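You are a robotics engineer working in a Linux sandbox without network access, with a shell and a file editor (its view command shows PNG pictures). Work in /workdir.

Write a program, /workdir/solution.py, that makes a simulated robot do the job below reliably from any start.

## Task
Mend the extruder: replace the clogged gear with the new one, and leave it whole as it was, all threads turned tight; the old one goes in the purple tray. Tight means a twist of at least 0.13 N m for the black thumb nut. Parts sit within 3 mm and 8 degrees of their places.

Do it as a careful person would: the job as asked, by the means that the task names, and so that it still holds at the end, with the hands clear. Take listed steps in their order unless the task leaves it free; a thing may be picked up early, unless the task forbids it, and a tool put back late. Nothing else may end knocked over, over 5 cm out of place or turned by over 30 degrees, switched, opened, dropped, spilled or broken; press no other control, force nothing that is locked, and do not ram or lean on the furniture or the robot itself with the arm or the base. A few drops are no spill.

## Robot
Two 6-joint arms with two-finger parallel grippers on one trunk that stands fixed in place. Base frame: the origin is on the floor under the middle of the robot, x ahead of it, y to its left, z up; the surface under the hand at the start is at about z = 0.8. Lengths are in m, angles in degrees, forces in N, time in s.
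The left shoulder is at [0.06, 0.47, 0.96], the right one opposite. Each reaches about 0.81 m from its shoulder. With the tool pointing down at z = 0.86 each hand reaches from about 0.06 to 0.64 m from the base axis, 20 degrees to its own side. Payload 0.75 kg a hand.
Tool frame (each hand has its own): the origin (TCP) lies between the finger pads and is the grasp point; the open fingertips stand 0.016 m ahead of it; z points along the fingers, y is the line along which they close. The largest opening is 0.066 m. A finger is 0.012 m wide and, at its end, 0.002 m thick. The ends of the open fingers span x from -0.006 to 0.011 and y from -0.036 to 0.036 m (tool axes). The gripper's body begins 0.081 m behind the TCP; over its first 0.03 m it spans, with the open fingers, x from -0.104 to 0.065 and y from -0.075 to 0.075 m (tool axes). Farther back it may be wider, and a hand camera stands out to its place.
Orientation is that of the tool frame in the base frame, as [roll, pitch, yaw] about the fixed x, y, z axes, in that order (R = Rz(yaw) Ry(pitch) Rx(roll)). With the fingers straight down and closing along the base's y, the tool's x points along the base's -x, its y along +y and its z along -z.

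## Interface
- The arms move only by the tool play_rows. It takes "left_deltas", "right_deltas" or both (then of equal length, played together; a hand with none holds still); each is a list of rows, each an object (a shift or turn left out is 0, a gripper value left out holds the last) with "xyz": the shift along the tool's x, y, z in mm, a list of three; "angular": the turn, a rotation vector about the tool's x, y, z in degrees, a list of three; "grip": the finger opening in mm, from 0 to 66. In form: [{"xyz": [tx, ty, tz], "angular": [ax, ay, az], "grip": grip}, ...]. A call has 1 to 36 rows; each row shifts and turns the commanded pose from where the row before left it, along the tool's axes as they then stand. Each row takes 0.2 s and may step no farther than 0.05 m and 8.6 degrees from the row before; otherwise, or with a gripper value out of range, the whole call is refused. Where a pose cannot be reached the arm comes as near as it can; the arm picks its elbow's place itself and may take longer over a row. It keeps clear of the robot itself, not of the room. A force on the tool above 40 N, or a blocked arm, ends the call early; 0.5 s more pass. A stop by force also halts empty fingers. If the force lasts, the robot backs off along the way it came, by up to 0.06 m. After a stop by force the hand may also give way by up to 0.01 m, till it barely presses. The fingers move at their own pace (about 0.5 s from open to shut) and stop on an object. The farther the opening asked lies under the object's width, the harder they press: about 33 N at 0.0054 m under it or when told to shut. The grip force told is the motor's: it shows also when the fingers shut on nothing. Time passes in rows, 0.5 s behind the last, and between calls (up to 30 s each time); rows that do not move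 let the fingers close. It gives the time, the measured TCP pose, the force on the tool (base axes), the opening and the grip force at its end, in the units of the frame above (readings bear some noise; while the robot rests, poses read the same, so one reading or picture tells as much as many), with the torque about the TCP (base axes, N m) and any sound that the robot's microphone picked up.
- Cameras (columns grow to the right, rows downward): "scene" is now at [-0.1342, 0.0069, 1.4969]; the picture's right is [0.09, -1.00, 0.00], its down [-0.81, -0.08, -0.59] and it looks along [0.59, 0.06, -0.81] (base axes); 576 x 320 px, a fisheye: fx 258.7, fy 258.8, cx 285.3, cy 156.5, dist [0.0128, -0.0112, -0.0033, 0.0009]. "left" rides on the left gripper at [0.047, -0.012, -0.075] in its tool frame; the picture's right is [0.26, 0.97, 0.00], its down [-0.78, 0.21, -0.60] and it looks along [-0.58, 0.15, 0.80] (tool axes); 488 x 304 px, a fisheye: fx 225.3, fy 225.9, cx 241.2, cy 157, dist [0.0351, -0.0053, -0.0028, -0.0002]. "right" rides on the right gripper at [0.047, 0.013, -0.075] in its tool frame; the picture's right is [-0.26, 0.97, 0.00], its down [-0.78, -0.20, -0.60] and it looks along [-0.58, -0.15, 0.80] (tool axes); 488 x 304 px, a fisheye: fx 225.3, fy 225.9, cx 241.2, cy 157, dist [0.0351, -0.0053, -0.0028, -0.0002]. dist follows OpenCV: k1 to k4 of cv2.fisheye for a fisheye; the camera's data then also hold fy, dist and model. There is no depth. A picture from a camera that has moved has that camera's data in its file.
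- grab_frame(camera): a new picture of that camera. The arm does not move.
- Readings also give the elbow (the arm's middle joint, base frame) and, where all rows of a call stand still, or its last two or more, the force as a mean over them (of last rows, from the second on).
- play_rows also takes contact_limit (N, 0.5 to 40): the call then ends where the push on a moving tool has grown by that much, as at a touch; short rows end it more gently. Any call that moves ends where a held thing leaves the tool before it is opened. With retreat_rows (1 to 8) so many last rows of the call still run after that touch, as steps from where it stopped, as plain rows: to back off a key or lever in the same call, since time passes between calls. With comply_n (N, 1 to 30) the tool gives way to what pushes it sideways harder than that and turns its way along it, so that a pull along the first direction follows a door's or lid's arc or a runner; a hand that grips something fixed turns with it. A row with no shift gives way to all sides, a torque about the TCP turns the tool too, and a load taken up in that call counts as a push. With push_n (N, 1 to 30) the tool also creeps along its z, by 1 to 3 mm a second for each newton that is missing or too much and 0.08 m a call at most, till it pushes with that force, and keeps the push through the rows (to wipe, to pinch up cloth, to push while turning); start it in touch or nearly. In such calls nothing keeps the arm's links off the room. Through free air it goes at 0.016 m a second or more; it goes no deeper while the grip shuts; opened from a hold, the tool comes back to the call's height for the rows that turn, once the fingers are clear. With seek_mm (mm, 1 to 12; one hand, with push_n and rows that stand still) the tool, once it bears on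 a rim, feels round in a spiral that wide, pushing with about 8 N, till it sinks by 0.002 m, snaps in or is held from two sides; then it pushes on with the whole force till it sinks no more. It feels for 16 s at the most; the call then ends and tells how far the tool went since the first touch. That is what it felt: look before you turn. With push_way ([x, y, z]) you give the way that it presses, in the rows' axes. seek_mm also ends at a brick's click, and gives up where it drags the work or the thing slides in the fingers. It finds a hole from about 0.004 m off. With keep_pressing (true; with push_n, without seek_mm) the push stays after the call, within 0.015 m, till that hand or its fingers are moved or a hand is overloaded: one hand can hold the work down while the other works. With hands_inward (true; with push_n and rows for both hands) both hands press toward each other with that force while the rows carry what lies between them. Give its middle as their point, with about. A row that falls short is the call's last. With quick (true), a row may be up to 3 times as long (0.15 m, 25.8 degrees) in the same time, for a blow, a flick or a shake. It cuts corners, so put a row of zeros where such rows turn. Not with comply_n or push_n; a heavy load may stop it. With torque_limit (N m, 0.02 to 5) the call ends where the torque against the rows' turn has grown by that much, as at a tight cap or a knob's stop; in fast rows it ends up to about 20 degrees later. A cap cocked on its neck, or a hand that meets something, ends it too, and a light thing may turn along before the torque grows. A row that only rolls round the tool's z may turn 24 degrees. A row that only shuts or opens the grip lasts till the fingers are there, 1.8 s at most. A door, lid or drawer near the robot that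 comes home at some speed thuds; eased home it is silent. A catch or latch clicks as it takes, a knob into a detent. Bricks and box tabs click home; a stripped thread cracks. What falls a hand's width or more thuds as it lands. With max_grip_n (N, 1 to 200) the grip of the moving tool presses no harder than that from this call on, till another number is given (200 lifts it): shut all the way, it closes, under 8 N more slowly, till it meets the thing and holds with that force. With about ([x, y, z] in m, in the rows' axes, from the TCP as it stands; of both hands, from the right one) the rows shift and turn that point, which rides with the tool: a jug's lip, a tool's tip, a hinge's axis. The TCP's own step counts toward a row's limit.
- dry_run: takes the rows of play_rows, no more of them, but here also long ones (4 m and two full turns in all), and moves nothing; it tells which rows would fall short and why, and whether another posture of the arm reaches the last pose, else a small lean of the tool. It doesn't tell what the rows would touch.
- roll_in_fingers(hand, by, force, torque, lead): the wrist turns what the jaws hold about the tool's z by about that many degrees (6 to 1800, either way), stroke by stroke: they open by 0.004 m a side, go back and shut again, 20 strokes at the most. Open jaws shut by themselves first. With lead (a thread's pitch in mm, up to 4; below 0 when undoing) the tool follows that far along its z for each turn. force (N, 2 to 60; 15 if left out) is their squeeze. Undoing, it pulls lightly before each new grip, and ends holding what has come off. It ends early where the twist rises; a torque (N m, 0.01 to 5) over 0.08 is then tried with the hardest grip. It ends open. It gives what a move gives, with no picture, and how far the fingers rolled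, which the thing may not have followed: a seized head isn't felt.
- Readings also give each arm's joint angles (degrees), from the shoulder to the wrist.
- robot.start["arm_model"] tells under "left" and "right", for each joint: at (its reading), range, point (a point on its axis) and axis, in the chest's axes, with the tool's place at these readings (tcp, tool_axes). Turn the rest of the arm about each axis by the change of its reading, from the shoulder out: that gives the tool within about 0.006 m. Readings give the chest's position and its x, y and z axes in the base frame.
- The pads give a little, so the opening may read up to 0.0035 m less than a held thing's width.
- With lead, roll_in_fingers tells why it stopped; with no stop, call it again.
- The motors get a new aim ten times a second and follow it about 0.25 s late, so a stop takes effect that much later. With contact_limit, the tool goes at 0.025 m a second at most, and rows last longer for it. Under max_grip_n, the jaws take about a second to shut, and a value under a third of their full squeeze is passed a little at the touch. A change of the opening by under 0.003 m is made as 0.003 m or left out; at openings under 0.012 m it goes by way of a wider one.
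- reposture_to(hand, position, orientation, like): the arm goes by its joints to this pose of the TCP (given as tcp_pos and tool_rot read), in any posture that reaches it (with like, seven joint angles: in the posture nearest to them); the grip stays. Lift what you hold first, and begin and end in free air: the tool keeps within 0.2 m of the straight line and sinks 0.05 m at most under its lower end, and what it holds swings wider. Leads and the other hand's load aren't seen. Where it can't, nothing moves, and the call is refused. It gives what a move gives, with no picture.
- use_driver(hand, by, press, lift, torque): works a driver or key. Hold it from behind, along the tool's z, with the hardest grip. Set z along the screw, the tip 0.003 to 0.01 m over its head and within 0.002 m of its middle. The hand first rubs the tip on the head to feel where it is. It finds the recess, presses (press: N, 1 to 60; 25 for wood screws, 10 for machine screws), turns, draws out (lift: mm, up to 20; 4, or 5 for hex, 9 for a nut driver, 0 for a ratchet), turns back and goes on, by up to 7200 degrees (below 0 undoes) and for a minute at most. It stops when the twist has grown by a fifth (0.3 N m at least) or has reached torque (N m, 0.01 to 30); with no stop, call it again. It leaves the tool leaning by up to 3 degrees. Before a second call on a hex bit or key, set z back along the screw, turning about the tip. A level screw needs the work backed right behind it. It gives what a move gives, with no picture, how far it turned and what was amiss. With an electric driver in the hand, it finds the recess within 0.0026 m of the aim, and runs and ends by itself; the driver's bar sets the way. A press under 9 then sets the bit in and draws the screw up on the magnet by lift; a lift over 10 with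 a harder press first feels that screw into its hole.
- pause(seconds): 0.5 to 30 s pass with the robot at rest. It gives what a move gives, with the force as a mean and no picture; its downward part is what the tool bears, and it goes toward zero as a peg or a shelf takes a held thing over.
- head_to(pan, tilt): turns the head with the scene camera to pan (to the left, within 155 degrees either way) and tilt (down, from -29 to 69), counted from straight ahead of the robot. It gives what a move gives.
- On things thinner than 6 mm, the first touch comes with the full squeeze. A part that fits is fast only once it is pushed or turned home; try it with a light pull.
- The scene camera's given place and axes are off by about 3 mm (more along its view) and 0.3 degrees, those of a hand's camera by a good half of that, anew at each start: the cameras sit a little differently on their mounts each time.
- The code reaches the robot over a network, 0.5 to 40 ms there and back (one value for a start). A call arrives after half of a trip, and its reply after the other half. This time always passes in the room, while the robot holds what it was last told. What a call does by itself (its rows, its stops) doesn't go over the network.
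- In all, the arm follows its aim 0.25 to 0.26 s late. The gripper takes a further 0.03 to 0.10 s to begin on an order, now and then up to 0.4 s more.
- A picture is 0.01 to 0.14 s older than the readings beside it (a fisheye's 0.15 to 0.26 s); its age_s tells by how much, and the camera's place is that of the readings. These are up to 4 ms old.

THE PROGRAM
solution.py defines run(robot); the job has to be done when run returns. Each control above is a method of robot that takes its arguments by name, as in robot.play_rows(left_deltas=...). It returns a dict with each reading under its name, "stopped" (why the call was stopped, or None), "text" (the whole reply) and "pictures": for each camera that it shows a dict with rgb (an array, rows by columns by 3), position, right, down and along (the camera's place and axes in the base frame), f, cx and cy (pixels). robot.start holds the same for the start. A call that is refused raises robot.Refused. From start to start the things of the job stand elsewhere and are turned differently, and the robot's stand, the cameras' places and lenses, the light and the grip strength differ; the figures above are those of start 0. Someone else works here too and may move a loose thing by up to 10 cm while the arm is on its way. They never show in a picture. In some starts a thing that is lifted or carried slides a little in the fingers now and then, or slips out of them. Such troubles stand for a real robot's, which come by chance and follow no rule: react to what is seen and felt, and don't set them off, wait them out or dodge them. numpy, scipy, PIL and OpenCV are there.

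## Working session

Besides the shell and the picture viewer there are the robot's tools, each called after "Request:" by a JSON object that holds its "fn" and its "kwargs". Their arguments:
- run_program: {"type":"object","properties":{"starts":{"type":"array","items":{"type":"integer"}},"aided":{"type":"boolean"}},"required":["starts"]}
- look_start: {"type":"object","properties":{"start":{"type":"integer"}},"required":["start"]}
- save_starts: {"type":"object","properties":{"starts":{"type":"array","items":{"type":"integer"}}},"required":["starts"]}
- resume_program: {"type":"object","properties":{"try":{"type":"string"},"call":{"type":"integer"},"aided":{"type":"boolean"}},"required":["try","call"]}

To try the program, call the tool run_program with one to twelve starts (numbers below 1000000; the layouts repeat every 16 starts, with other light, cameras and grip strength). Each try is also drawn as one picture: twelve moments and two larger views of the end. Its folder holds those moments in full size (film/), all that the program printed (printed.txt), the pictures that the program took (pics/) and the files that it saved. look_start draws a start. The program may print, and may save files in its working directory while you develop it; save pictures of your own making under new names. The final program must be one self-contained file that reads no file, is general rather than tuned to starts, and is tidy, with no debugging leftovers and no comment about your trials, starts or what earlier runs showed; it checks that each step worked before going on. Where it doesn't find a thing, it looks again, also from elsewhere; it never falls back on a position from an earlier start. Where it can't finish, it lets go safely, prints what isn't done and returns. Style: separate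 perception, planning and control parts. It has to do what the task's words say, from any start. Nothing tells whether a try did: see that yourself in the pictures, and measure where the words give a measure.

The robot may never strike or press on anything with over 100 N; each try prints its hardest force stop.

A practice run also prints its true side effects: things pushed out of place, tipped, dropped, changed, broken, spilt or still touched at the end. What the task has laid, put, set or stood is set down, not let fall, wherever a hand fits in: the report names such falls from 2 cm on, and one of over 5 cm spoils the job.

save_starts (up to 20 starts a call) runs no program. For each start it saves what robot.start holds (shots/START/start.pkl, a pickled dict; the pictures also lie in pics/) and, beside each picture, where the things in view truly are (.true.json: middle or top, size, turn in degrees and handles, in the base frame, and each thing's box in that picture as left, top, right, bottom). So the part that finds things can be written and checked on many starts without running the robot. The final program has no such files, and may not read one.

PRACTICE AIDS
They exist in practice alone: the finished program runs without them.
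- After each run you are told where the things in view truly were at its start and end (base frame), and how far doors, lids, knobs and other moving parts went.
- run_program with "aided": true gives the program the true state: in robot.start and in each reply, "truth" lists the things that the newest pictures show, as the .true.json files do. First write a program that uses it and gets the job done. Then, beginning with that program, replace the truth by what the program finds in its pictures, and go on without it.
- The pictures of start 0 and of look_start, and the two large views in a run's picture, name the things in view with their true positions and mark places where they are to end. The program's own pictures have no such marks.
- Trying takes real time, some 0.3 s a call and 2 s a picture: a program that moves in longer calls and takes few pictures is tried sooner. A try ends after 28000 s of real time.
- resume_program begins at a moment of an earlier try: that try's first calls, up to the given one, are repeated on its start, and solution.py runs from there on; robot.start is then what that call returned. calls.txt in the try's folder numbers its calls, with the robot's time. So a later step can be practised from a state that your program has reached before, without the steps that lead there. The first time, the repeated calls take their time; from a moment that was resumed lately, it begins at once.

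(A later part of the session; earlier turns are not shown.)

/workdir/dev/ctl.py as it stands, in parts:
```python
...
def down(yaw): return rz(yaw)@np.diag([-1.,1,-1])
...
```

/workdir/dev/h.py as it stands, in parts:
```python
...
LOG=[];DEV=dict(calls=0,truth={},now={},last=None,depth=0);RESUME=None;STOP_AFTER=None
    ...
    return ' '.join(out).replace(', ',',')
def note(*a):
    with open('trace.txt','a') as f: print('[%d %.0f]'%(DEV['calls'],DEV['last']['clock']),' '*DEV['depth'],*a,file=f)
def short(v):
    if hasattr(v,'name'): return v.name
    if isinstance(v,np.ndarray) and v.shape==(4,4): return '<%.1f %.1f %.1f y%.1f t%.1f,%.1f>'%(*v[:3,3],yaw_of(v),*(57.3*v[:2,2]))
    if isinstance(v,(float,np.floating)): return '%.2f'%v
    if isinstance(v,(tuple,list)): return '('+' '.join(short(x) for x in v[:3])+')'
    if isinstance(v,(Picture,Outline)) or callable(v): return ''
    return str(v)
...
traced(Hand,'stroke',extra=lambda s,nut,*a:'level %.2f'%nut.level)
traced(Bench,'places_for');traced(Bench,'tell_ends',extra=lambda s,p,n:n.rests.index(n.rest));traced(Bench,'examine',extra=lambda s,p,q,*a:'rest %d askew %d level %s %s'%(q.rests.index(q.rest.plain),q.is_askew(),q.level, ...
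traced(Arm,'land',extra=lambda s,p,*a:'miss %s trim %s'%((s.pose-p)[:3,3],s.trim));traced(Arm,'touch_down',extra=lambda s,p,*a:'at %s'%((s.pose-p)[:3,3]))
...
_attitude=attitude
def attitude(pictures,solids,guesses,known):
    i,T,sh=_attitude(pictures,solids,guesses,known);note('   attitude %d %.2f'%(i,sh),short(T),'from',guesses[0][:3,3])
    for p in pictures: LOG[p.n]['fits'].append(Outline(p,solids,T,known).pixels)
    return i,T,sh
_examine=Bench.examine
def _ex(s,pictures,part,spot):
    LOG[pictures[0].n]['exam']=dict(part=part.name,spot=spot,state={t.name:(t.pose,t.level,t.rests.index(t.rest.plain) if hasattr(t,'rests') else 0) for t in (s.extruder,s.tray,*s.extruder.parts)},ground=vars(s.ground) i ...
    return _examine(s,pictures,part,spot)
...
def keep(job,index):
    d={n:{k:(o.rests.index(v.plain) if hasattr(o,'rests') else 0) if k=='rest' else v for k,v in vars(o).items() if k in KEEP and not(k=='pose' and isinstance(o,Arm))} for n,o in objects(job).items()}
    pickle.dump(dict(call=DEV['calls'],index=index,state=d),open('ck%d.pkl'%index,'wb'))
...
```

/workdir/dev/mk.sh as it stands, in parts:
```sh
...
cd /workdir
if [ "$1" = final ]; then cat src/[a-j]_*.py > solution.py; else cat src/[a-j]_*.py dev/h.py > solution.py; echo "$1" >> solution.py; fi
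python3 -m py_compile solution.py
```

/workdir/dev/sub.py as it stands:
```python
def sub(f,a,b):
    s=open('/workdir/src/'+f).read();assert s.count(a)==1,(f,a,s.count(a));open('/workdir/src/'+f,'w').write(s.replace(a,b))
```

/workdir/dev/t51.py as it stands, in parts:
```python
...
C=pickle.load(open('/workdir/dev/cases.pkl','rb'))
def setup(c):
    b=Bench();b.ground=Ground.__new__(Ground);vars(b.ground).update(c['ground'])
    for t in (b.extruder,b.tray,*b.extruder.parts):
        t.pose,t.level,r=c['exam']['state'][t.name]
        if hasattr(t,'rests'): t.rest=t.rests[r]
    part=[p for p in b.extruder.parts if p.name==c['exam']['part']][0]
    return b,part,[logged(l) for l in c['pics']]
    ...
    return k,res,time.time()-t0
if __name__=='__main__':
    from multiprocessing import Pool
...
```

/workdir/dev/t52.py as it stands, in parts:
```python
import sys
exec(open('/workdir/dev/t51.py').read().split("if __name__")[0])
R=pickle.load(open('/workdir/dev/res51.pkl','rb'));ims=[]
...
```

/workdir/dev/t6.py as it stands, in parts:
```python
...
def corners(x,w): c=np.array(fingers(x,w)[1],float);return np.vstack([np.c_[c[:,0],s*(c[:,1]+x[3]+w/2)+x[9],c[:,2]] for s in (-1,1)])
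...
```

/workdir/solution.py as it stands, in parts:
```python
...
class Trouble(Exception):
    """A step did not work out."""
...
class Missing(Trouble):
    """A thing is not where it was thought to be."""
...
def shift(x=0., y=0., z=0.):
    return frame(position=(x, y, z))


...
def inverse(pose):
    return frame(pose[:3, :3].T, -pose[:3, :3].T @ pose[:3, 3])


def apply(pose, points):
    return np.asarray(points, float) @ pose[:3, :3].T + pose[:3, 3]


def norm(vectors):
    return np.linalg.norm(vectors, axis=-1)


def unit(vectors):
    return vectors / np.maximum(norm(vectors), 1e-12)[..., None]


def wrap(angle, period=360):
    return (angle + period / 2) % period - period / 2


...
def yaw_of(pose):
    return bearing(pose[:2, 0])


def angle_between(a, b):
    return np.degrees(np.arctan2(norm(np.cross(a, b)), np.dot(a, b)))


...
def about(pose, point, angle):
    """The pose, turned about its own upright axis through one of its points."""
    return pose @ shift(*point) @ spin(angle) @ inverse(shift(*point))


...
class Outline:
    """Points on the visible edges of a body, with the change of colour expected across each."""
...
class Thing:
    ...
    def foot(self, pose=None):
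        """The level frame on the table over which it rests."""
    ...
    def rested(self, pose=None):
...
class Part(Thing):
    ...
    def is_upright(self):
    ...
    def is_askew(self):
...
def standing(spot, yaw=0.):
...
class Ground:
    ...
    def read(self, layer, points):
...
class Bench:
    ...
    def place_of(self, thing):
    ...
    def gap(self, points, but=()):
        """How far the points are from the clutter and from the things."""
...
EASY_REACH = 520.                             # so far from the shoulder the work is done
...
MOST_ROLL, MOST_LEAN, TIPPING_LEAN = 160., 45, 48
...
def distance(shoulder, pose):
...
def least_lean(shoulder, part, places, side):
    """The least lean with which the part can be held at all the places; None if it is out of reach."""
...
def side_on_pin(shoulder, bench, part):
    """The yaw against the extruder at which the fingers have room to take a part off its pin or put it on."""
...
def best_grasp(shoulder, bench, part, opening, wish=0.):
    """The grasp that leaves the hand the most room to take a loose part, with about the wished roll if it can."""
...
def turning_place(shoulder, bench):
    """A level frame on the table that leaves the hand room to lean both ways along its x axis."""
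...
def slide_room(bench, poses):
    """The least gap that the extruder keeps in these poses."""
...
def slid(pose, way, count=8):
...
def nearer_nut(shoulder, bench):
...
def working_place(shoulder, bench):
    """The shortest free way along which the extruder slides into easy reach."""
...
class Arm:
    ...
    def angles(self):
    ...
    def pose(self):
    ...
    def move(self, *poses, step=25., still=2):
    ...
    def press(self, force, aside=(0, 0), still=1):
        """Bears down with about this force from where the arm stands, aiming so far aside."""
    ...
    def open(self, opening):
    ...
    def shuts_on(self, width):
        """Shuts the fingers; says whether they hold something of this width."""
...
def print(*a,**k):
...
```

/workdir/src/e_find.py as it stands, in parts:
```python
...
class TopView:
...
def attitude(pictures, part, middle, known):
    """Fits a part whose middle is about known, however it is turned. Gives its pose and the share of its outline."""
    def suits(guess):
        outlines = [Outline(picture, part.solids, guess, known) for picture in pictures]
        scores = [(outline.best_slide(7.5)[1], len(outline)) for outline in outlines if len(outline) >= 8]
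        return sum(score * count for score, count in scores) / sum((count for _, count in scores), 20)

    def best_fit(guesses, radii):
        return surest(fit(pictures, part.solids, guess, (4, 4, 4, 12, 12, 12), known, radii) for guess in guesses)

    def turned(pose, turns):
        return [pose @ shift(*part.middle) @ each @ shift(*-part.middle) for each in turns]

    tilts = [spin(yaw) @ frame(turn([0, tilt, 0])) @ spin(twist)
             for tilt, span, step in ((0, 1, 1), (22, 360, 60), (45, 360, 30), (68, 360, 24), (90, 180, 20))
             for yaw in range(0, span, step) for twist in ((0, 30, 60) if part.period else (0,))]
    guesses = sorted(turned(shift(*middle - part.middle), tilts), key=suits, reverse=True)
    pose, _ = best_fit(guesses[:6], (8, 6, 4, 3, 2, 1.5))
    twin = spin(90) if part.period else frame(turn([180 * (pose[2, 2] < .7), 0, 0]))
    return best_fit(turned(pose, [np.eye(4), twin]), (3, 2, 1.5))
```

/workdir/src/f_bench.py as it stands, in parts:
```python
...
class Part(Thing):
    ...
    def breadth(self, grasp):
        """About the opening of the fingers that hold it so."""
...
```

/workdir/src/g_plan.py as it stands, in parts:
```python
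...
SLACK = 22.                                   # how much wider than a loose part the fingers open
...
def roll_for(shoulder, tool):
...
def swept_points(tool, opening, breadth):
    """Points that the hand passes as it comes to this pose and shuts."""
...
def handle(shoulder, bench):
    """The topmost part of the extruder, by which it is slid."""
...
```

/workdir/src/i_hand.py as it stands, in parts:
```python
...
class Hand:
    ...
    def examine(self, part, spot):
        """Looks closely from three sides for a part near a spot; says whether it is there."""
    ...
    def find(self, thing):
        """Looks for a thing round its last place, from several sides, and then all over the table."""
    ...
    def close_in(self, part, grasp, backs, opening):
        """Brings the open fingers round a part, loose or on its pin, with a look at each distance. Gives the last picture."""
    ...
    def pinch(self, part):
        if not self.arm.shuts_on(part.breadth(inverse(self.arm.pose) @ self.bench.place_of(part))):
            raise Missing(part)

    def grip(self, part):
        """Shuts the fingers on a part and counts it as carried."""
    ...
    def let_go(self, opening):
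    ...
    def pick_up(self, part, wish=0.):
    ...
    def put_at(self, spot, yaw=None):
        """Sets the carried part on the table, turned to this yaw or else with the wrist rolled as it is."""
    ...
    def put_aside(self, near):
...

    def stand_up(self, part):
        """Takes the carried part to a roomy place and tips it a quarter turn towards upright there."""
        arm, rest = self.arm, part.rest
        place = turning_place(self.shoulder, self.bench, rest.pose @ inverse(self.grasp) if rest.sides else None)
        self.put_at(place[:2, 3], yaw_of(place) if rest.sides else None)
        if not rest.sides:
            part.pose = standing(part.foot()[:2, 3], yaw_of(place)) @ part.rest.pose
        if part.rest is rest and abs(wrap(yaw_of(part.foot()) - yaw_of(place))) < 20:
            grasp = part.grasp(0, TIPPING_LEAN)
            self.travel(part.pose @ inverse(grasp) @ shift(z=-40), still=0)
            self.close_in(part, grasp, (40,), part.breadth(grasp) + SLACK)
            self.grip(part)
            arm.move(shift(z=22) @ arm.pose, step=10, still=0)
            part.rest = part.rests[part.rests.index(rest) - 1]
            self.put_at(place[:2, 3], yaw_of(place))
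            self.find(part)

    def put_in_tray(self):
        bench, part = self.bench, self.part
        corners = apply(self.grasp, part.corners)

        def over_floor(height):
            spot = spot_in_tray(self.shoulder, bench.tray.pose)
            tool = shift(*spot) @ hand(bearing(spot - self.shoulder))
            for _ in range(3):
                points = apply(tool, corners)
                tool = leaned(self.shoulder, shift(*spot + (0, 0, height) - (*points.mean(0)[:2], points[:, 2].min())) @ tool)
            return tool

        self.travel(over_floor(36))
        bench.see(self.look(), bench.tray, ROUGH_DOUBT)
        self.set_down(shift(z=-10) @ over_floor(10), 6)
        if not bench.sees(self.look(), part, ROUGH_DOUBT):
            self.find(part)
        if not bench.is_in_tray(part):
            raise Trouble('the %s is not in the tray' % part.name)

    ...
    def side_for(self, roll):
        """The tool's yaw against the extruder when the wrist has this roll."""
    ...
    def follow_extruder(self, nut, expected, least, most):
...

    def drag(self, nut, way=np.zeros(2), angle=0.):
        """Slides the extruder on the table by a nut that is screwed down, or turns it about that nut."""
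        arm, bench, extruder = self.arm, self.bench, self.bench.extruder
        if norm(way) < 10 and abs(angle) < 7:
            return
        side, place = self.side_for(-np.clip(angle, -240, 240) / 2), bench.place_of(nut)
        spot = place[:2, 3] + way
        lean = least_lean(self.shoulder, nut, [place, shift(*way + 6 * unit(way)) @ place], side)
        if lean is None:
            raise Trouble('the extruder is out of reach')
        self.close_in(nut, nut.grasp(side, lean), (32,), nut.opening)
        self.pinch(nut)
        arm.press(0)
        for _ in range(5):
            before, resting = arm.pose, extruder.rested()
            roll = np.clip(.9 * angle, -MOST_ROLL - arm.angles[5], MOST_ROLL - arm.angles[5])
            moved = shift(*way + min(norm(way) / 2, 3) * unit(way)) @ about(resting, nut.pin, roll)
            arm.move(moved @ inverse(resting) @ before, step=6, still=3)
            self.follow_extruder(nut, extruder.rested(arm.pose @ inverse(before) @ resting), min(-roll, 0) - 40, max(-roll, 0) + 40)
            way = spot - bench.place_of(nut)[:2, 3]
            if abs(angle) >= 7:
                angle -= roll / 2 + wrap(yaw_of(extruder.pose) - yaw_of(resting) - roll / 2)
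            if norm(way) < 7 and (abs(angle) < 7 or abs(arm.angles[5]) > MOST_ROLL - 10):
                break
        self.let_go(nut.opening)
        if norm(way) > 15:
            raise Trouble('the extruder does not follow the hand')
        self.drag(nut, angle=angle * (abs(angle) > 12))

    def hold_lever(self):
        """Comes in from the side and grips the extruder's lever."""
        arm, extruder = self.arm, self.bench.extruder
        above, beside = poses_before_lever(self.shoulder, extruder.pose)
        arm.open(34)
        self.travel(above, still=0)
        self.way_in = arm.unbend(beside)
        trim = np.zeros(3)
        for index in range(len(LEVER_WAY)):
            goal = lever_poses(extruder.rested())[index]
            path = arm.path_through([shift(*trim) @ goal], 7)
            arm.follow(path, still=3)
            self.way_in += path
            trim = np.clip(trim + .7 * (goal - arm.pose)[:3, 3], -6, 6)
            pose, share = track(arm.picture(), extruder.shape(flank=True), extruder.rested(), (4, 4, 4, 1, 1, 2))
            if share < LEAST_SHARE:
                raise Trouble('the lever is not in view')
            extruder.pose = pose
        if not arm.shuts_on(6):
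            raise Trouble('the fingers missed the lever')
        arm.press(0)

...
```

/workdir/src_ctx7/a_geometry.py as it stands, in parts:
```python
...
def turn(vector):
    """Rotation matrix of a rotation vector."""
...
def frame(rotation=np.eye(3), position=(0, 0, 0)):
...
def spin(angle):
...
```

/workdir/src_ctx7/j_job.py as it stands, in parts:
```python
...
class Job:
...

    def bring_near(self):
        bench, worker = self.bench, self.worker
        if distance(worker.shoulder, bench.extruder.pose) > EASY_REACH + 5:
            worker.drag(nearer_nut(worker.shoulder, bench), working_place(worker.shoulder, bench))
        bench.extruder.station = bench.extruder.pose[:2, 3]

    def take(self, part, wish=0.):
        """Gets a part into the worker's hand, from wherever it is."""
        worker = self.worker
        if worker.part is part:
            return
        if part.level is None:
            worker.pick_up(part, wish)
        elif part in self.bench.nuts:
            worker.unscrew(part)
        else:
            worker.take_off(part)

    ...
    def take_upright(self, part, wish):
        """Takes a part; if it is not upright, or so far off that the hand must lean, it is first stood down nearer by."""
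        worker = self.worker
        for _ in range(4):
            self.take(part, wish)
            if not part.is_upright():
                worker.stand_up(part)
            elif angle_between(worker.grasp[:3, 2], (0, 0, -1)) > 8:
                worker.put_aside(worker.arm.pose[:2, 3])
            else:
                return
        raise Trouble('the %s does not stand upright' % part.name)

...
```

```bash
cd /workdir && python3 - <<'E'
exec(open('dev/sub.py').read())
s=open('src/i_hand.py').read()
a=s.index('    def stand_up(');b=s.index('    def put_in_tray(')
s=s[:a]+'''    def stand_up(self, part):
        """Takes the carried part to a roomy place and tips it upright there, a quarter turn at a time."""
        lies = bool(part.rest.sides)
        place = turning_place(self.shoulder, self.bench, part.rest.pose @ inverse(self.grasp) if lies else None)
        spot, yaw = place[:2, 3], yaw_of(place)
        self.put_at(spot, yaw if lies else None)
        if not lies:
            part.pose = standing(part.foot()[:2, 3], yaw) @ part.rest.pose
        for _ in range(2):
            if part.rest in part.rests[1:] and abs(wrap(yaw_of(part.foot()) - yaw)) < 20:
                grasp = part.grasp(0, TIPPING_LEAN)
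                self.close_in(part, grasp, (40,), part.breadth(grasp) + SLACK)
                self.grip(part)
                self.arm.move(shift(z=22) @ self.arm.pose, step=10, still=0)
                part.rest = part.rests[part.rests.index(part.rest) - 1]
                self.put_at(spot, yaw)
        self.find(part)

'''+s[b:]
a=s.index('    def drag(');b=s.index('    def hold_lever(')
s=s[:a]+'''    def drag(self, part, way=np.zeros(2), angle=0.):
        """Slides the extruder on the table by a part of it, or turns it about a nut that is screwed down."""
        arm, bench, extruder = self.arm, self.bench, self.bench.extruder
        if norm(way) < 10 and abs(angle) < 7:
            return
        side = side_on_pin(self.shoulder, bench, part) if part.sides else self.side_for(-np.clip(angle, -240, 240) / 2)
        place = bench.place_of(part)
        spot = place[:2, 3] + way
        lean = least_lean(self.shoulder, part, [place, shift(*way + 6 * unit(way)) @ place], side)
        if lean is None:
            raise Trouble('the extruder is out of reach')
        self.close_in(part, part.grasp(side, lean), (32,), part.opening)
        self.pinch(part)
        arm.press(0)
        for _ in range(5):
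            before, resting = arm.pose, extruder.rested()
            roll = np.clip(.9 * angle, -MOST_ROLL - arm.angles[5], MOST_ROLL - arm.angles[5]) * bool(angle)
            moved = shift(*way + min(norm(way) / 2, 3) * unit(way)) @ about(resting, part.pin, roll)
            arm.move(moved @ inverse(resting) @ before, step=6, still=3)
            self.follow_extruder(part, extruder.rested(arm.pose @ inverse(before) @ resting), min(-roll, 0) - 40, max(-roll, 0) + 40)
            way = spot - bench.place_of(part)[:2, 3]
            if abs(angle) >= 7:
                angle -= roll / 2 + wrap(yaw_of(extruder.pose) - yaw_of(resting) - roll / 2)
            if norm(way) < 7 and (abs(angle) < 7 or abs(arm.angles[5]) > MOST_ROLL - 10):
                break
        self.let_go(part.opening)
        if norm(way) > 15:
            raise Trouble('the extruder does not follow the hand')
        self.drag(part, angle=angle * (abs(angle) > 12))

'''+s[b:]
open('src/i_hand.py','w').write(s)
sub('i_hand.py','''        if not self.arm.shuts_on(part.breadth(inverse(self.arm.pose) @ self.bench.place_of(part))):
            raise Missing(part)''','''        if not self.arm.shuts_on(part.breadth(inverse(self.arm.pose) @ self.bench.place_of(part))):
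            raise Missing(self.bench.extruder if part is self.bench.post else part)''')
sub('j_job.py','''    def bring_near(self):
        bench, worker = self.bench, self.worker
        if distance(worker.shoulder, bench.extruder.pose) > EASY_REACH + 5:
            worker.drag(nearer_nut(worker.shoulder, bench), working_place(worker.shoulder, bench))
        bench.extruder.station = bench.extruder.pose[:2, 3]
''','''    def bring_near(self, *shunned):
        """Slides the extruder into easy reach, and away from any parts that are named."""
        bench, worker = self.bench, self.worker
        if shunned or distance(worker.shoulder, bench.extruder.pose) > EASY_REACH + 5:
            worker.drag(handle(worker.shoulder, bench), working_place(worker.shoulder, bench, shunned))
        bench.extruder.station = bench.extruder.pose[:2, 3]
''')
sub('j_job.py','''        if part.level is None:
            worker.pick_up(part, wish)
''','''        if part.level is None and is_crowded(worker.shoulder, self.bench, part):
            self.bring_near(part)
            worker.find(part)
        if part.level is None:
            worker.pick_up(part, wish)
''')
sub('j_job.py','''        """Takes a part; if it is not upright, or so far off that the hand must lean, it is first stood down nearer by."""
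        worker = self.worker
        for _ in range(4):
            self.take(part, wish)
            if not part.is_upright():
                worker.stand_up(part)
            elif angle_between(worker.grasp[:3, 2], (0, 0, -1)) > 8:
                worker.put_aside(worker.arm.pose[:2, 3])
            else:
''','''        """Takes a part; if it is not upright, or so far off that the hand must lean, it is first stood down anew."""
        worker = self.worker
        for _ in range(6):
            self.take(part, wish)
            if part.is_askew() or worker.lean() > 8:
                worker.put_aside(worker.arm.pose[:2, 3])
            elif not part.is_upright():
                worker.stand_up(part)
            else:
''')
s=open('src/j_job.py').read().replace('nearer_nut(','handle(');open('src/j_job.py','w').write(s)
s=open('dev/h.py').read()
s=s.replace("q.rests.index(q.rest.plain)","ri(q)").replace("t.rests.index(t.rest.plain) if hasattr(t,'rests') else 0","ri(t)").replace("(o.rests.index(v.plain) if hasattr(o,'rests') else 0)","ri(o)")
s=s.replace("def note(*a):","def ri(t): return t.rests.index(t.rest) if hasattr(t,'rests') and t.rest in t.rests else int(bool(t.rest.looks or t.rest.pose[2,2]<.7))\ndef note(*a):")
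a=s.index("def attitude(");b=s.index("_examine=")
s=s[:a]+'''def attitude(pictures,part,middle,known):
    T,sh=_attitude(pictures,part,middle,known);note('   attitude %.2f'%sh,short(T),'mid',apply(T,part.middle),'from',middle)
    for p in pictures: LOG[p.n]['fits'].append(Outline(p,part.solids,T,known).pixels)
    return T,sh
_crowded=is_crowded
def is_crowded(shoulder,bench,part):
    r=_crowded(shoulder,bench,part);g,o=best_grasp(shoulder,bench,part);note('crowded',r,'gap %.1f opening %.0f'%(bench.extruder.gap(swept_points(part.pose@inverse(g),o,part.breadth(g))).min(),o));return r
'''+s[b:]
open('dev/h.py','w').write(s)
E
sh dev/mk.sh; cat > dev/names.py <<'E'
import ast,builtins,sys,re
src=open('/workdir/solution.py').read();t=ast.parse(src);defs=set(dir(builtins))
for n in ast.walk(t):
    if isinstance(n,(ast.FunctionDef,ast.ClassDef)): defs.add(n.name)
    if isinstance(n,ast.arg): defs.add(n.arg)
    if isinstance(n,ast.Name) and isinstance(n.ctx,ast.Store): defs.add(n.id)
    if isinstance(n,ast.alias): defs.add((n.asname or n.name).split('.')[0])
    if isinstance(n,ast.ExceptHandler) and n.name: defs.add(n.name)
print('undefined',{n.id for n in ast.walk(t) if isinstance(n,ast.Name) and n.id not in defs})
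lib=src.split('# ---- dev harness')[0];t=ast.parse(lib)
names=[n.name for n in ast.walk(t) if isinstance(n,(ast.FunctionDef,ast.ClassDef))]+[m.id for n in t.body if isinstance(n,ast.Assign) for x in n.targets for m in ast.walk(x) if isinstance(m,ast.Name)]
print('unused',[n for n in set(names) if len(re.findall(r'\b%s\b'%n,lib))<2 and not n.startswith('__')])
attrs={n.attr for n in ast.walk(t) if isinstance(n,ast.Attribute) and isinstance(n.ctx,ast.Store)}|set(names)
print('attrs?',sorted({n.attr for n in ast.walk(t) if isinstance(n,ast.Attribute) and isinstance(n.value,ast.Name) and n.value.id in('self','part','nut','bench','arm','worker','helper','extruder','thing','picture','outline') and n.attr not in attrs}))
print('lines',len(lib.splitlines()),'longest',max(map(len,lib.splitlines())))
E
python3 dev/names.py
cat > dev/t54.py <<'E'
import sys
exec(open('/workdir/dev/t51.py').read().split("if __name__")[0])
sh=np.array([60,470,960.])
def two(k):
    c=C[k];b,part,pics=setup(c);t0=time.time();ok=b.examine(pics,part,c['exam']['spot']);t=c['truth']
    s='%d %s z%d t%d: %s'%(k,part.name,1000*t['centre'][2]-800,t['tilt'],ok)
    if ok:
        s+=' rest %s level %s'%('askew' if part.is_askew() else part.rests.index(part.rest),part.level)
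        if part.level is None:
            t1=time.time();g,o=best_grasp(sh,b,part);sw=swept_points(part.pose@inverse(g),o,part.breadth(g));gp=b.gap(sw,but=[part])
            s+=' d%.0f open %.0f breadth %.1f gap %.1f/%d exgap %.1f %.1fs'%(norm((part.pose-b.extruder.pose)[:2,3]),o,part.breadth(g),gp.min(),(gp<1.5).sum(),b.extruder.gap(sw).min(),time.time()-t1)
            if is_crowded(sh,b,part):
                w=working_place(sh,b,[part]);s+=' CROWDED %s %s room %.0f'%(handle(sh,b).name,w,slide_room(b,slid(b.extruder.pose,w)))
                b.extruder.pose=shift(*w)@b.extruder.pose;s+=' then %s'%is_crowded(sh,b,part)
    return s
from multiprocessing import Pool
for s in Pool(2).imap(two,eval(sys.argv[1])): print(s,flush=True)
E
timeout 560 python3 dev/t54.py "[0,2,3,7,8,10,32,64,65,67,68,69,70,78,82,90,100,102,103,105,117,119,121,135,136,137,141,143,146,150,157,158,169]"
```

```text
undefined set()
unused []
attrs? ['BULK', 'CELL', 'CLUTTER_HEIGHT']
lines 2042 longest 134
0 first nut z6 t0: True rest 0 level None d47 open 40 breadth 18.2 gap 0.4/4 exgap 0.4 0.4s CROWDED second nut [60. 80.] room 10 then False
2 first nut z6 t180: True rest 0 level None d56 open 41 breadth 18.7 gap 1.9/0 exgap 1.9 0.4s CROWDED second nut [-70. -50.] room 20 then False
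3 first nut z80 t0: True rest askew level None d20 open 40 breadth 18.1 gap 1.4/5 exgap 1.4 0.4s
7 first nut z80 t0: True rest askew level None d5 open 40 breadth 18.1 gap 1.2/31 exgap 1.2 0.4s
8 first nut z6 t0: True rest 0 level None d93 open 41 breadth 18.7 gap 26.5/0 exgap 26.5 0.4s
10 first nut z6 t0: True rest 0 level None d35 open 40 breadth 17.9 gap 0.0/22 exgap 0.0 0.7s CROWDED second nut [40. 90.] room 14 then False
32 first nut z6 t180: False
64 cover z21 t90: True rest 1 level None d78 open 63 breadth 41.0 gap 30.5/0 exgap 30.5 0.1s
65 cover z21 t90: True rest 1 level None d237 open 63 breadth 41.0 gap 68.1/0 exgap 138.5 0.1s
67 new gear z10 t0: True rest 0 level None d57 open 35 breadth 13.3 gap 4.0/0 exgap 4.0 0.5s CROWDED second nut [-20.  80.] room 23 then False
68 new gear z54 t70: True rest askew level None d21 open 36 breadth 13.9 gap 0.0/27 exgap 0.0 0.1s
69 new gear z51 t90: True rest askew level None d13 open 36 breadth 13.9 gap 0.0/25 exgap 0.0 0.1s
70 new gear z51 t90: True rest askew level None d14 open 36 breadth 13.9 gap 0.0/23 exgap 0.0 0.1s
78 new gear z51 t90: True rest askew level None d13 open 36 breadth 13.9 gap 0.0/26 exgap 0.0 0.1s
82 new gear z51 t90: True rest askew level None d15 open 36 breadth 13.9 gap 0.0/24 exgap 0.0 0.1s
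90 second nut z6 t0: True rest 0 level None d39 open 41 breadth 18.6 gap 0.0/10 exgap 0.0 0.4s CROWDED cover [-20. -70.] room 15 then False
100 first nut z81 t24: True rest askew level None d14 open 41 breadth 18.8 gap 3.7/0 exgap 3.7 0.5s
102 first nut z81 t9: True rest askew level None d15 open 40 breadth 18.1 gap 3.2/0 exgap 3.2 0.4s
103 first nut z84 t0: True rest 0 level 77.5
105 first nut z6 t0: True rest 0 level None d63 open 41 breadth 18.6 gap 9.8/0 exgap 9.8 0.6s
117 first nut z80 t0: True rest askew level None d19 open 41 breadth 18.8 gap 2.2/0 exgap 2.2 0.5s
119 first nut z82 t39: True rest askew level None d13 open 41 breadth 18.9 gap 4.6/0 exgap 4.6 0.7s
121 first nut z6 t180: True rest 0 level None d39 open 40 breadth 18.1 gap 0.0/11 exgap 0.0 0.5s CROWDED second nut [-60. 130.] room 10 then False
135 cover z21 t90: True rest 1 level None d50 open 29 breadth 7.0 gap 7.7/0 exgap 7.7 0.1s
136 cover z4 t180: True rest 0 level None d46 open 63 breadth 41.0 gap 6.4/0 exgap 6.4 0.1s CROWDED post [ 70. 110.] room 0 then False
137 cover z4 t180: True rest 0 level None d51 open 63 breadth 41.0 gap 9.1/0 exgap 9.1 0.1s
141 cover z4 t0: True rest 0 level None d53 open 63 breadth 41.0 gap 0.3/5 exgap 0.3 0.1s CROWDED post [-100.   30.] room 7 then False
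143 cover z21 t90: True rest 1 level None d116 open 63 breadth 41.0 gap 22.6/0 exgap 26.4 0.1s
146 new gear z7 t90: True rest 1 level None d74 open 36 breadth 13.9 gap 28.9/0 exgap 28.9 0.1s
150 new gear z10 t0: True rest 0 level None d36 open 36 breadth 13.6 gap 0.0/4 exgap 0.0 0.4s CROWDED post [80. 20.] room 15 then False
157 second nut z84 t0: True rest 0 level 77.5
158 second nut z6 t180: False
169 second nut z10 t90: True rest 1 level None d223 open 34 breadth 12.0 gap 0.0/25 exgap 119.4 0.1s
```

```bash
cd /workdir && python3 - <<'E'
exec(open('dev/sub.py').read())
sub('e_find.py','''    twin = spin(90) if part.period else frame(turn([180 * (pose[2, 2] < .7), 0, 0]))
    return best_fit(turned(pose, [np.eye(4), twin]), (3, 2, 1.5))
''','''    flip = frame(turn([180, 0, 0]))
    pose, share = best_fit(turned(pose, [np.eye(4), spin(90) if part.period else flip]), (3, 2, 1.5))
    return turned(pose, [flip if pose[2, 2] < -.7 else np.eye(4)])[0], share
''')
E
cat > dev/t55.py <<'E'
import sys
exec(open('/workdir/dev/t51.py').read().split("if __name__")[0])
sh=np.array([60,470,960.]);import matplotlib;matplotlib.use('Agg')
E
cat > dev/t55.py <<'E'
import sys
exec(open('/workdir/dev/t51.py').read().split("if __name__")[0])
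sh=np.array([60,470,960.])
for k in (68,69,78,82):
    c=C[k];b,part,pics=setup(c);b.examine(pics,part,c['exam']['spot']);E=inverse(b.extruder.pose)
    print(k,'mid',apply(E@part.pose,part.middle),'axis',(E@part.pose)[:3,2],'pinch',part.rest.pinch)
    for side in part.rest.sides:
        g=part.grasp(side,0)
        for sl in (22,10,6):
            sw=swept_points(part.pose@inverse(g),part.breadth(g)+sl,part.breadth(g));loc=apply(E,sw)
            n=[(i,int((norm(np.maximum(np.maximum(s.corners.min(0)-loc,loc-s.corners.max(0)),0))<1.5).sum())) for i,s in enumerate(b.extruder.solids)]
            print('  ',side,sl,'roll %.0f'%roll_for(sh,part.pose@inverse(g)),[x for x in n if x[1]])
E
python3 dev/t55.py
```

```text
68 mid [  9.51 -11.42  52.36] axis [-0.93 -0.2  -0.32] pinch 53.36915813046119
   0 22 roll 43 [(3, 7), (6, 4), (7, 7), (8, 4), (9, 5)]
   0 10 roll 43 [(3, 6), (6, 6), (7, 15), (9, 4)]
   0 6 roll 43 [(3, 6), (6, 6), (7, 15), (9, 2)]
   180 22 roll -136 [(3, 12), (6, 8), (7, 6), (8, 4), (9, 6)]
   180 10 roll -136 [(3, 12), (6, 12), (7, 15), (9, 4)]
   180 6 roll -136 [(3, 12), (6, 12), (7, 14), (9, 2)]
   90 22 roll 133 [(6, 1), (10, 21), (11, 13)]
   90 10 roll 133 [(6, 1), (10, 6), (11, 7)]
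   90 6 roll 133 [(6, 1), (10, 2), (11, 8)]
   270 22 roll -46 [(6, 1), (10, 20), (11, 11)]
   270 10 roll -46 [(6, 1), (10, 4), (11, 7)]
   270 6 roll -46 [(6, 1), (10, 2), (11, 8)]
69 mid [ 0.25 -9.43 49.47] axis [ 0.98 -0.17 -0.04] pinch 51.13239211854011
   0 22 roll -167 [(4, 2), (6, 4), (7, 11), (8, 5), (9, 5), (10, 1), (11, 2)]
   0 10 roll -167 [(6, 6), (7, 22), (8, 1), (9, 3), (10, 2), (11, 4)]
   0 6 roll -167 [(6, 6), (7, 29), (9, 3), (10, 3), (11, 4)]
   180 22 roll 12 [(4, 2), (6, 4), (7, 7), (8, 5), (9, 5), (10, 2), (11, 2)]
   180 10 roll 12 [(6, 6), (7, 14), (8, 1), (9, 3), (10, 5), (11, 3)]
   180 6 roll 12 [(6, 6), (7, 17), (9, 2), (10, 6), (11, 4)]
   90 22 roll -77 [(2, 12), (3, 4), (6, 3), (7, 3), (10, 13), (11, 3)]
   90 10 roll -77 [(2, 14), (3, 4), (6, 5), (7, 3), (10, 24), (11, 9)]
   90 6 roll -77 [(2, 13), (3, 4), (6, 6), (7, 3), (10, 25), (11, 10)]
   270 22 roll 102 [(2, 12), (3, 8), (6, 3), (10, 13), (11, 4)]
   270 10 roll 102 [(2, 13), (3, 7), (6, 5), (10, 24), (11, 12)]
   270 6 roll 102 [(2, 12), (3, 5), (6, 6), (10, 24), (11, 13)]
78 mid [-0.23 -9.3  49.97] axis [ 0.98 -0.19 -0.  ] pinch 50.842595395720195
   0 22 roll 171 [(4, 2), (6, 4), (7, 10), (8, 5), (9, 5), (10, 1), (11, 2)]
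   0 10 roll 171 [(6, 6), (7, 21), (8, 1), (9, 3), (10, 5), (11, 5)]
   0 6 roll 171 [(6, 6), (7, 28), (9, 2), (10, 5), (11, 6)]
   180 22 roll -9 [(4, 2), (6, 4), (7, 6), (8, 5), (9, 5), (10, 4), (11, 3)]
   180 10 roll -9 [(6, 6), (7, 14), (8, 1), (9, 3), (10, 9), (11, 6)]
   180 6 roll -9 [(6, 6), (7, 17), (9, 2), (10, 10), (11, 6)]
   90 22 roll -99 [(2, 12), (3, 4), (6, 4), (7, 3), (10, 13), (11, 3)]
   90 10 roll -99 [(2, 12), (3, 3), (6, 6), (7, 3), (10, 24), (11, 9)]
   90 6 roll -99 [(2, 11), (3, 2), (6, 6), (7, 3), (10, 24), (11, 9)]
   270 22 roll 81 [(2, 12), (3, 7), (6, 3), (10, 13), (11, 4)]
   270 10 roll 81 [(2, 12), (3, 5), (6, 5), (10, 24), (11, 13)]
   270 6 roll 81 [(2, 9), (3, 3), (6, 6), (10, 24), (11, 15)]
82 mid [-0.44 -9.84 50.44] axis [-0.96  0.2   0.18] pinch 50.8564115068732
   0 22 roll -37 [(4, 1), (6, 3), (7, 8), (8, 5), (9, 6), (10, 3), (11, 3)]
   0 10 roll -37 [(6, 5), (7, 16), (8, 1), (9, 3), (10, 9), (11, 5)]
   0 6 roll -37 [(6, 5), (7, 17), (9, 1), (10, 11), (11, 6)]
   180 22 roll 143 [(4, 2), (6, 4), (7, 12), (8, 5), (9, 6), (10, 2), (11, 3)]
   180 10 roll 143 [(6, 6), (7, 23), (8, 1), (9, 3), (10, 4), (11, 6)]
   180 6 roll 143 [(6, 6), (7, 28), (9, 2), (10, 6), (11, 6)]
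   90 22 roll 53 [(2, 10), (3, 7), (6, 1), (10, 12), (11, 2)]
   90 10 roll 53 [(2, 12), (3, 6), (6, 1), (10, 21), (11, 8)]
   90 6 roll 53 [(2, 12), (3, 3), (6, 2), (10, 23), (11, 12)]
   270 22 roll -127 [(2, 12), (3, 7), (6, 3), (10, 12), (11, 2)]
   270 10 roll -127 [(2, 15), (3, 5), (6, 5), (10, 21), (11, 6)]
   270 6 roll -127 [(2, 14), (3, 3), (6, 6), (10, 23), (11, 9)]
```

```bash
cd /workdir && ls && wc -l src/* && cat dev/mk.sh && cat dev/e31.py
```

```text
__pycache__
dev
pics
runs
shots
solution.py
src
src_ctx3
src_ctx4
src_ctx6
src_ctx7
start0
  122 src/a_geometry.py
   84 src/b_solids.py
   60 src/c_models.py
  191 src/d_fit.py
  132 src/e_find.py
  308 src/f_bench.py
  242 src/g_plan.py
  251 src/h_arm.py
  472 src/i_hand.py
  179 src/j_job.py
 2041 total
#!/bin/sh
# mk.sh ["python line"]: library + harness; mk.sh final: library alone
cd /workdir
if [ "$1" = final ]; then cat src/[a-j]_*.py > solution.py; else cat src/[a-j]_*.py dev/h.py > solution.py; echo "$1" >> solution.py; fi
python3 -m py_compile solution.py
LAY=np.array([(427,122),(372,73),(405,89),(304,87),(406,41),(437,-25),(352,240),(358,116),(298,53),(426,90),(424,248),(366,274),(362,56),(430,107),(268,72),(433,67)])
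rng=np.random.default_rng()
def layout():
    t=[v for n,v in DEV['truth'].items() if 'extruder cover' in n]
    return int(norm(LAY-1000*np.array(t[0][0]['centre'][:2])).argmin()) if t else int(rng.integers(16))
def injected(job,part):
    w=job.worker;b=job.bench;arm=w.arm;ex=b.extruder
    kind=rng.choice(['pin','over','over','table'])
    yaw=0 if part.period else outward(w.shoulder,ex.pose)+rng.uniform(-120,120)-yaw_of(ex.pose)-yaw_of(inverse(w.grasp)@hand(0))
    base=ex.rested()@shift(*part.pin)@spin(yaw);way=np.zeros(3)
    if kind=='pin': goal=shift(*rng.normal(0,2,2),rng.uniform(part.entry+4,STUD_TOP+17))@base@inverse(w.grasp)
    else:
        d=heading(outward(w.shoulder,ex.pose)+180+rng.uniform(-100,100));r=rng.uniform(8,55) if kind=='over' else rng.uniform(60,110)
        goal=shift(*r*d,max(s.corners[:,2].max() for s in ex.solids)+10 if kind=='over' else rng.uniform(40,95))@base@inverse(w.grasp);way=np.r_[rng.choice([-1,1] if kind=='over' else [1])*rng.uniform(0,12)*d,0]
    w.travel(goal)
    step=(arm.aim[:3,:3].T@way);arm.aim=shift(*3*way)@arm.aim;arm.load=0
    arm.play([{'xyz':step.tolist(),'grip':arm.opening+6}]+[{'xyz':step.tolist()}]*2+[{}]*4)
    arm.load=99;note('INJECTED',kind,short(goal@w.grasp))
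def xp(job,part,n):
    w=job.worker;b=job.bench
    for k in range(n):
        state=[0];t0=DEV['last']['clock']
        def step():
            if state[0]==0:
                job.take_upright(part,0);state[0]=1;injected(job,part);raise Trouble('x')
            job.take_upright(part,0)
        _attempt(job,step);note('RECOVERED',k,'%.0f s'%(DEV['last']['clock']-t0))
    w.put_aside(b.extruder.pose[:2,3])
_print=print
def print(*a,**k):
    if 'file' in k or not str(a[0]).startswith(('Trouble','[')): _print(*a,**k)
_steps=Job.steps
def steps(s):
    b=s.bench;all=_steps(s);k=layout()%4;note('SUBJECT',k,os.getcwd())
    if k==0: return all[:3]+[('x',lambda:xp(s,b.nuts[0],10))]
    if k==1: return all[:5]+[('x',lambda:xp(s,b.cover,8))]
    if k==2: return all[:6]+[('x',lambda:xp(s,b.new_gear,8))]
    return all[:4]+[('x',lambda:xp(s,b.nuts[1],4)),all[4],('x',lambda:xp(s,b.old_gear,4)),all[5]]
Job.steps=steps
```

```bash
cd /workdir && cat src/j_job.py
```

```text
# ---------------------------------------------------------------- control: the job

class Job:
    """The steps of the repair. Each goes on from the state that it finds, so it can be tried again."""

    def __init__(self, robot):
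        self.robot, self.bench = robot, Bench()
        self.worker, self.helper = (Hand(Arm(robot, side), self.bench) for side in ('left', 'right'))
        self.home = None

    def steps(self):
        bench = self.bench
        return [('find the things', self.survey),
                ('bring the extruder within reach', self.bring_near),
                *[('take the %s off' % part.name, self.remove, part) for part in (*bench.nuts, bench.cover)],
                ('put the old gear in the tray', self.discard),
                *[('fit the %s' % part.name, self.refit, part) for part in (bench.new_gear, bench.cover)],
                *[('screw the %s on' % nut.name, self.screw_on, nut) for nut in bench.nuts],
                ('tighten the nuts', self.tighten),
                ('put the extruder back', self.put_back)]

    def survey(self):
        bench = self.bench
        self.helper.park()
        self.worker.park()
        for pan in (3, 25, -20):
            self.robot.head_to(pan=pan, tilt=52)
            self.robot.pause(seconds=.5)
            if bench.survey(Picture(self.robot.grab_frame(camera='scene')['pictures']['scene'])):
                break
        else:
            raise Trouble('the extruder or the tray is not in view')
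        for each in (self.worker, self.helper):
            each.arm.calibrate_camera()
        told = bench.extruder.pose
        self.worker.find(bench.extruder)
        self.worker.calibrate(told, 4)
        self.home = bench.extruder.pose
        if bench.new_gear.pose is None:
            self.worker.find(bench.new_gear)

    def bring_near(self, *shunned):
        """Slides the extruder into easy reach, and away from any parts that are named."""
        bench, worker = self.bench, self.worker
        if shunned or distance(worker.shoulder, bench.extruder.pose) > EASY_REACH + 5:
            worker.drag(handle(worker.shoulder, bench), working_place(worker.shoulder, bench, shunned))
        bench.extruder.station = bench.extruder.pose[:2, 3]

    def take(self, part, wish=0.):
        """Gets a part into the worker's hand, from wherever it is."""
        worker = self.worker
        if worker.part is part:
            return
        if part.level is None and is_crowded(worker.shoulder, self.bench, part):
            self.bring_near(part)
            worker.find(part)
        if part.level is None:
            worker.pick_up(part, wish)
        elif part in self.bench.nuts:
            worker.unscrew(part)
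        else:
            worker.take_off(part)

    def remove(self, part):
        if not self.bench.is_aside(part):
            self.take(part)
            self.worker.put_aside(self.bench.extruder.pose[:2, 3])

    def discard(self):
        self.take(self.bench.old_gear)
        self.worker.put_in_tray()

    def take_upright(self, part, wish):
        """Takes a part; if it is not upright, or so far off that the hand must lean, it is first stood down anew."""
        worker = self.worker
        for _ in range(6):
            self.take(part, wish)
            if part.is_askew() or worker.lean() > 8:
                worker.put_aside(worker.arm.pose[:2, 3])
            elif not part.is_upright():
                worker.stand_up(part)
            else:
                return
        raise Trouble('the %s does not stand upright' % part.name)

    def refit(self, part):
        if part.level != part.seat:
            side = side_on_pin(self.worker.shoulder, self.bench, part)
            self.take_upright(part, roll_for(self.worker.shoulder, self.bench.extruder.pose @ hand(side)))
            self.worker.put_on(part)

    def screw_on(self, nut):
        if nut.level is None:
            self.take_upright(nut, STROKE / 2)
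            self.worker.start_nut(nut)
        self.worker.screw_down(nut)

    def tighten(self):
        bench, worker, helper = self.bench, self.worker, self.helper
        nut = handle(worker.shoulder, bench)
        way, yaw = holding_place(worker.shoulder, helper.shoulder, bench, nut)
        worker.drag(nut, way)
        worker.drag(nut, angle=clockwise(yaw - yaw_of(bench.extruder.pose)))
        worker.park()
        helper.calibrate(bench.extruder.pose, 2)
        helper.hold_lever()
        for nut in bench.nuts:
            worker.tighten(nut)
        worker.rise()
        helper.leave_lever()
        helper.park()

    def put_back(self):
        bench, worker = self.bench, self.worker
        nut = handle(worker.shoulder, bench)
        for _ in range(3):
            worker.drag(nut, angle=wrap(yaw_of(self.home) - yaw_of(bench.extruder.pose)))
            worker.drag(nut, apply(self.home, (*nut.pin, 0))[:2] - bench.place_of(nut)[:2, 3])
            if abs(wrap(yaw_of(self.home) - yaw_of(bench.extruder.pose))) < 15:
                return
        raise Trouble('the extruder does not stay as it was turned')

    def recover(self, trouble):
        """Gets the hands into a safe state and finds out where things are."""
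        worker = self.worker
        part = worker.part
        if part and worker.arm.has_lost_load():
            part.pose = part.rested(worker.arm.pose @ worker.grasp)
            worker.part, trouble = None, Missing(part)
        if not worker.part:
            worker.arm.load = 0.
            worker.let_go(max(worker.arm.opening, 35))
        worker.rise()
        if self.helper.way_in:
            self.helper.leave_lever()
            self.helper.park()
        if isinstance(trouble, Blocked) and self.bench.ground:
            self.bench.ground.shunned.append(trouble.spot)
        if isinstance(trouble, Missing):
            worker.find(trouble.thing)

    def attempt(self, step, *arguments):
        trouble = None
        for _ in range(6):
            try:
                if trouble:
                    self.recover(trouble)
                return step(*arguments)
            except (Trouble, self.robot.Refused) as new:
                print('Trouble: %s' % new)
                trouble = new
        raise Trouble(trouble)

    def withdraw(self):
        """Sets down what is still carried and takes both hands away."""
        for each in (self.worker, self.helper):
            try:
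                if each.part and not each.arm.has_lost_load():
                    each.put_aside(each.arm.pose[:2, 3])
                if each.way_in:
                    each.leave_lever()
                each.arm.open(max(each.arm.opening, 35))
                each.park()
            except (Trouble, self.robot.Refused) as trouble:
                print('Trouble: %s' % trouble)

    def run(self):
        steps = self.steps()
        try:
            while steps:
                self.attempt(*steps[0][1:])
                steps.pop(0)
        except Trouble:
            print('Not done: %s.' % ', '.join(step[0] for step in steps))
        self.withdraw()


def run(robot):
    Job(robot).run()
```

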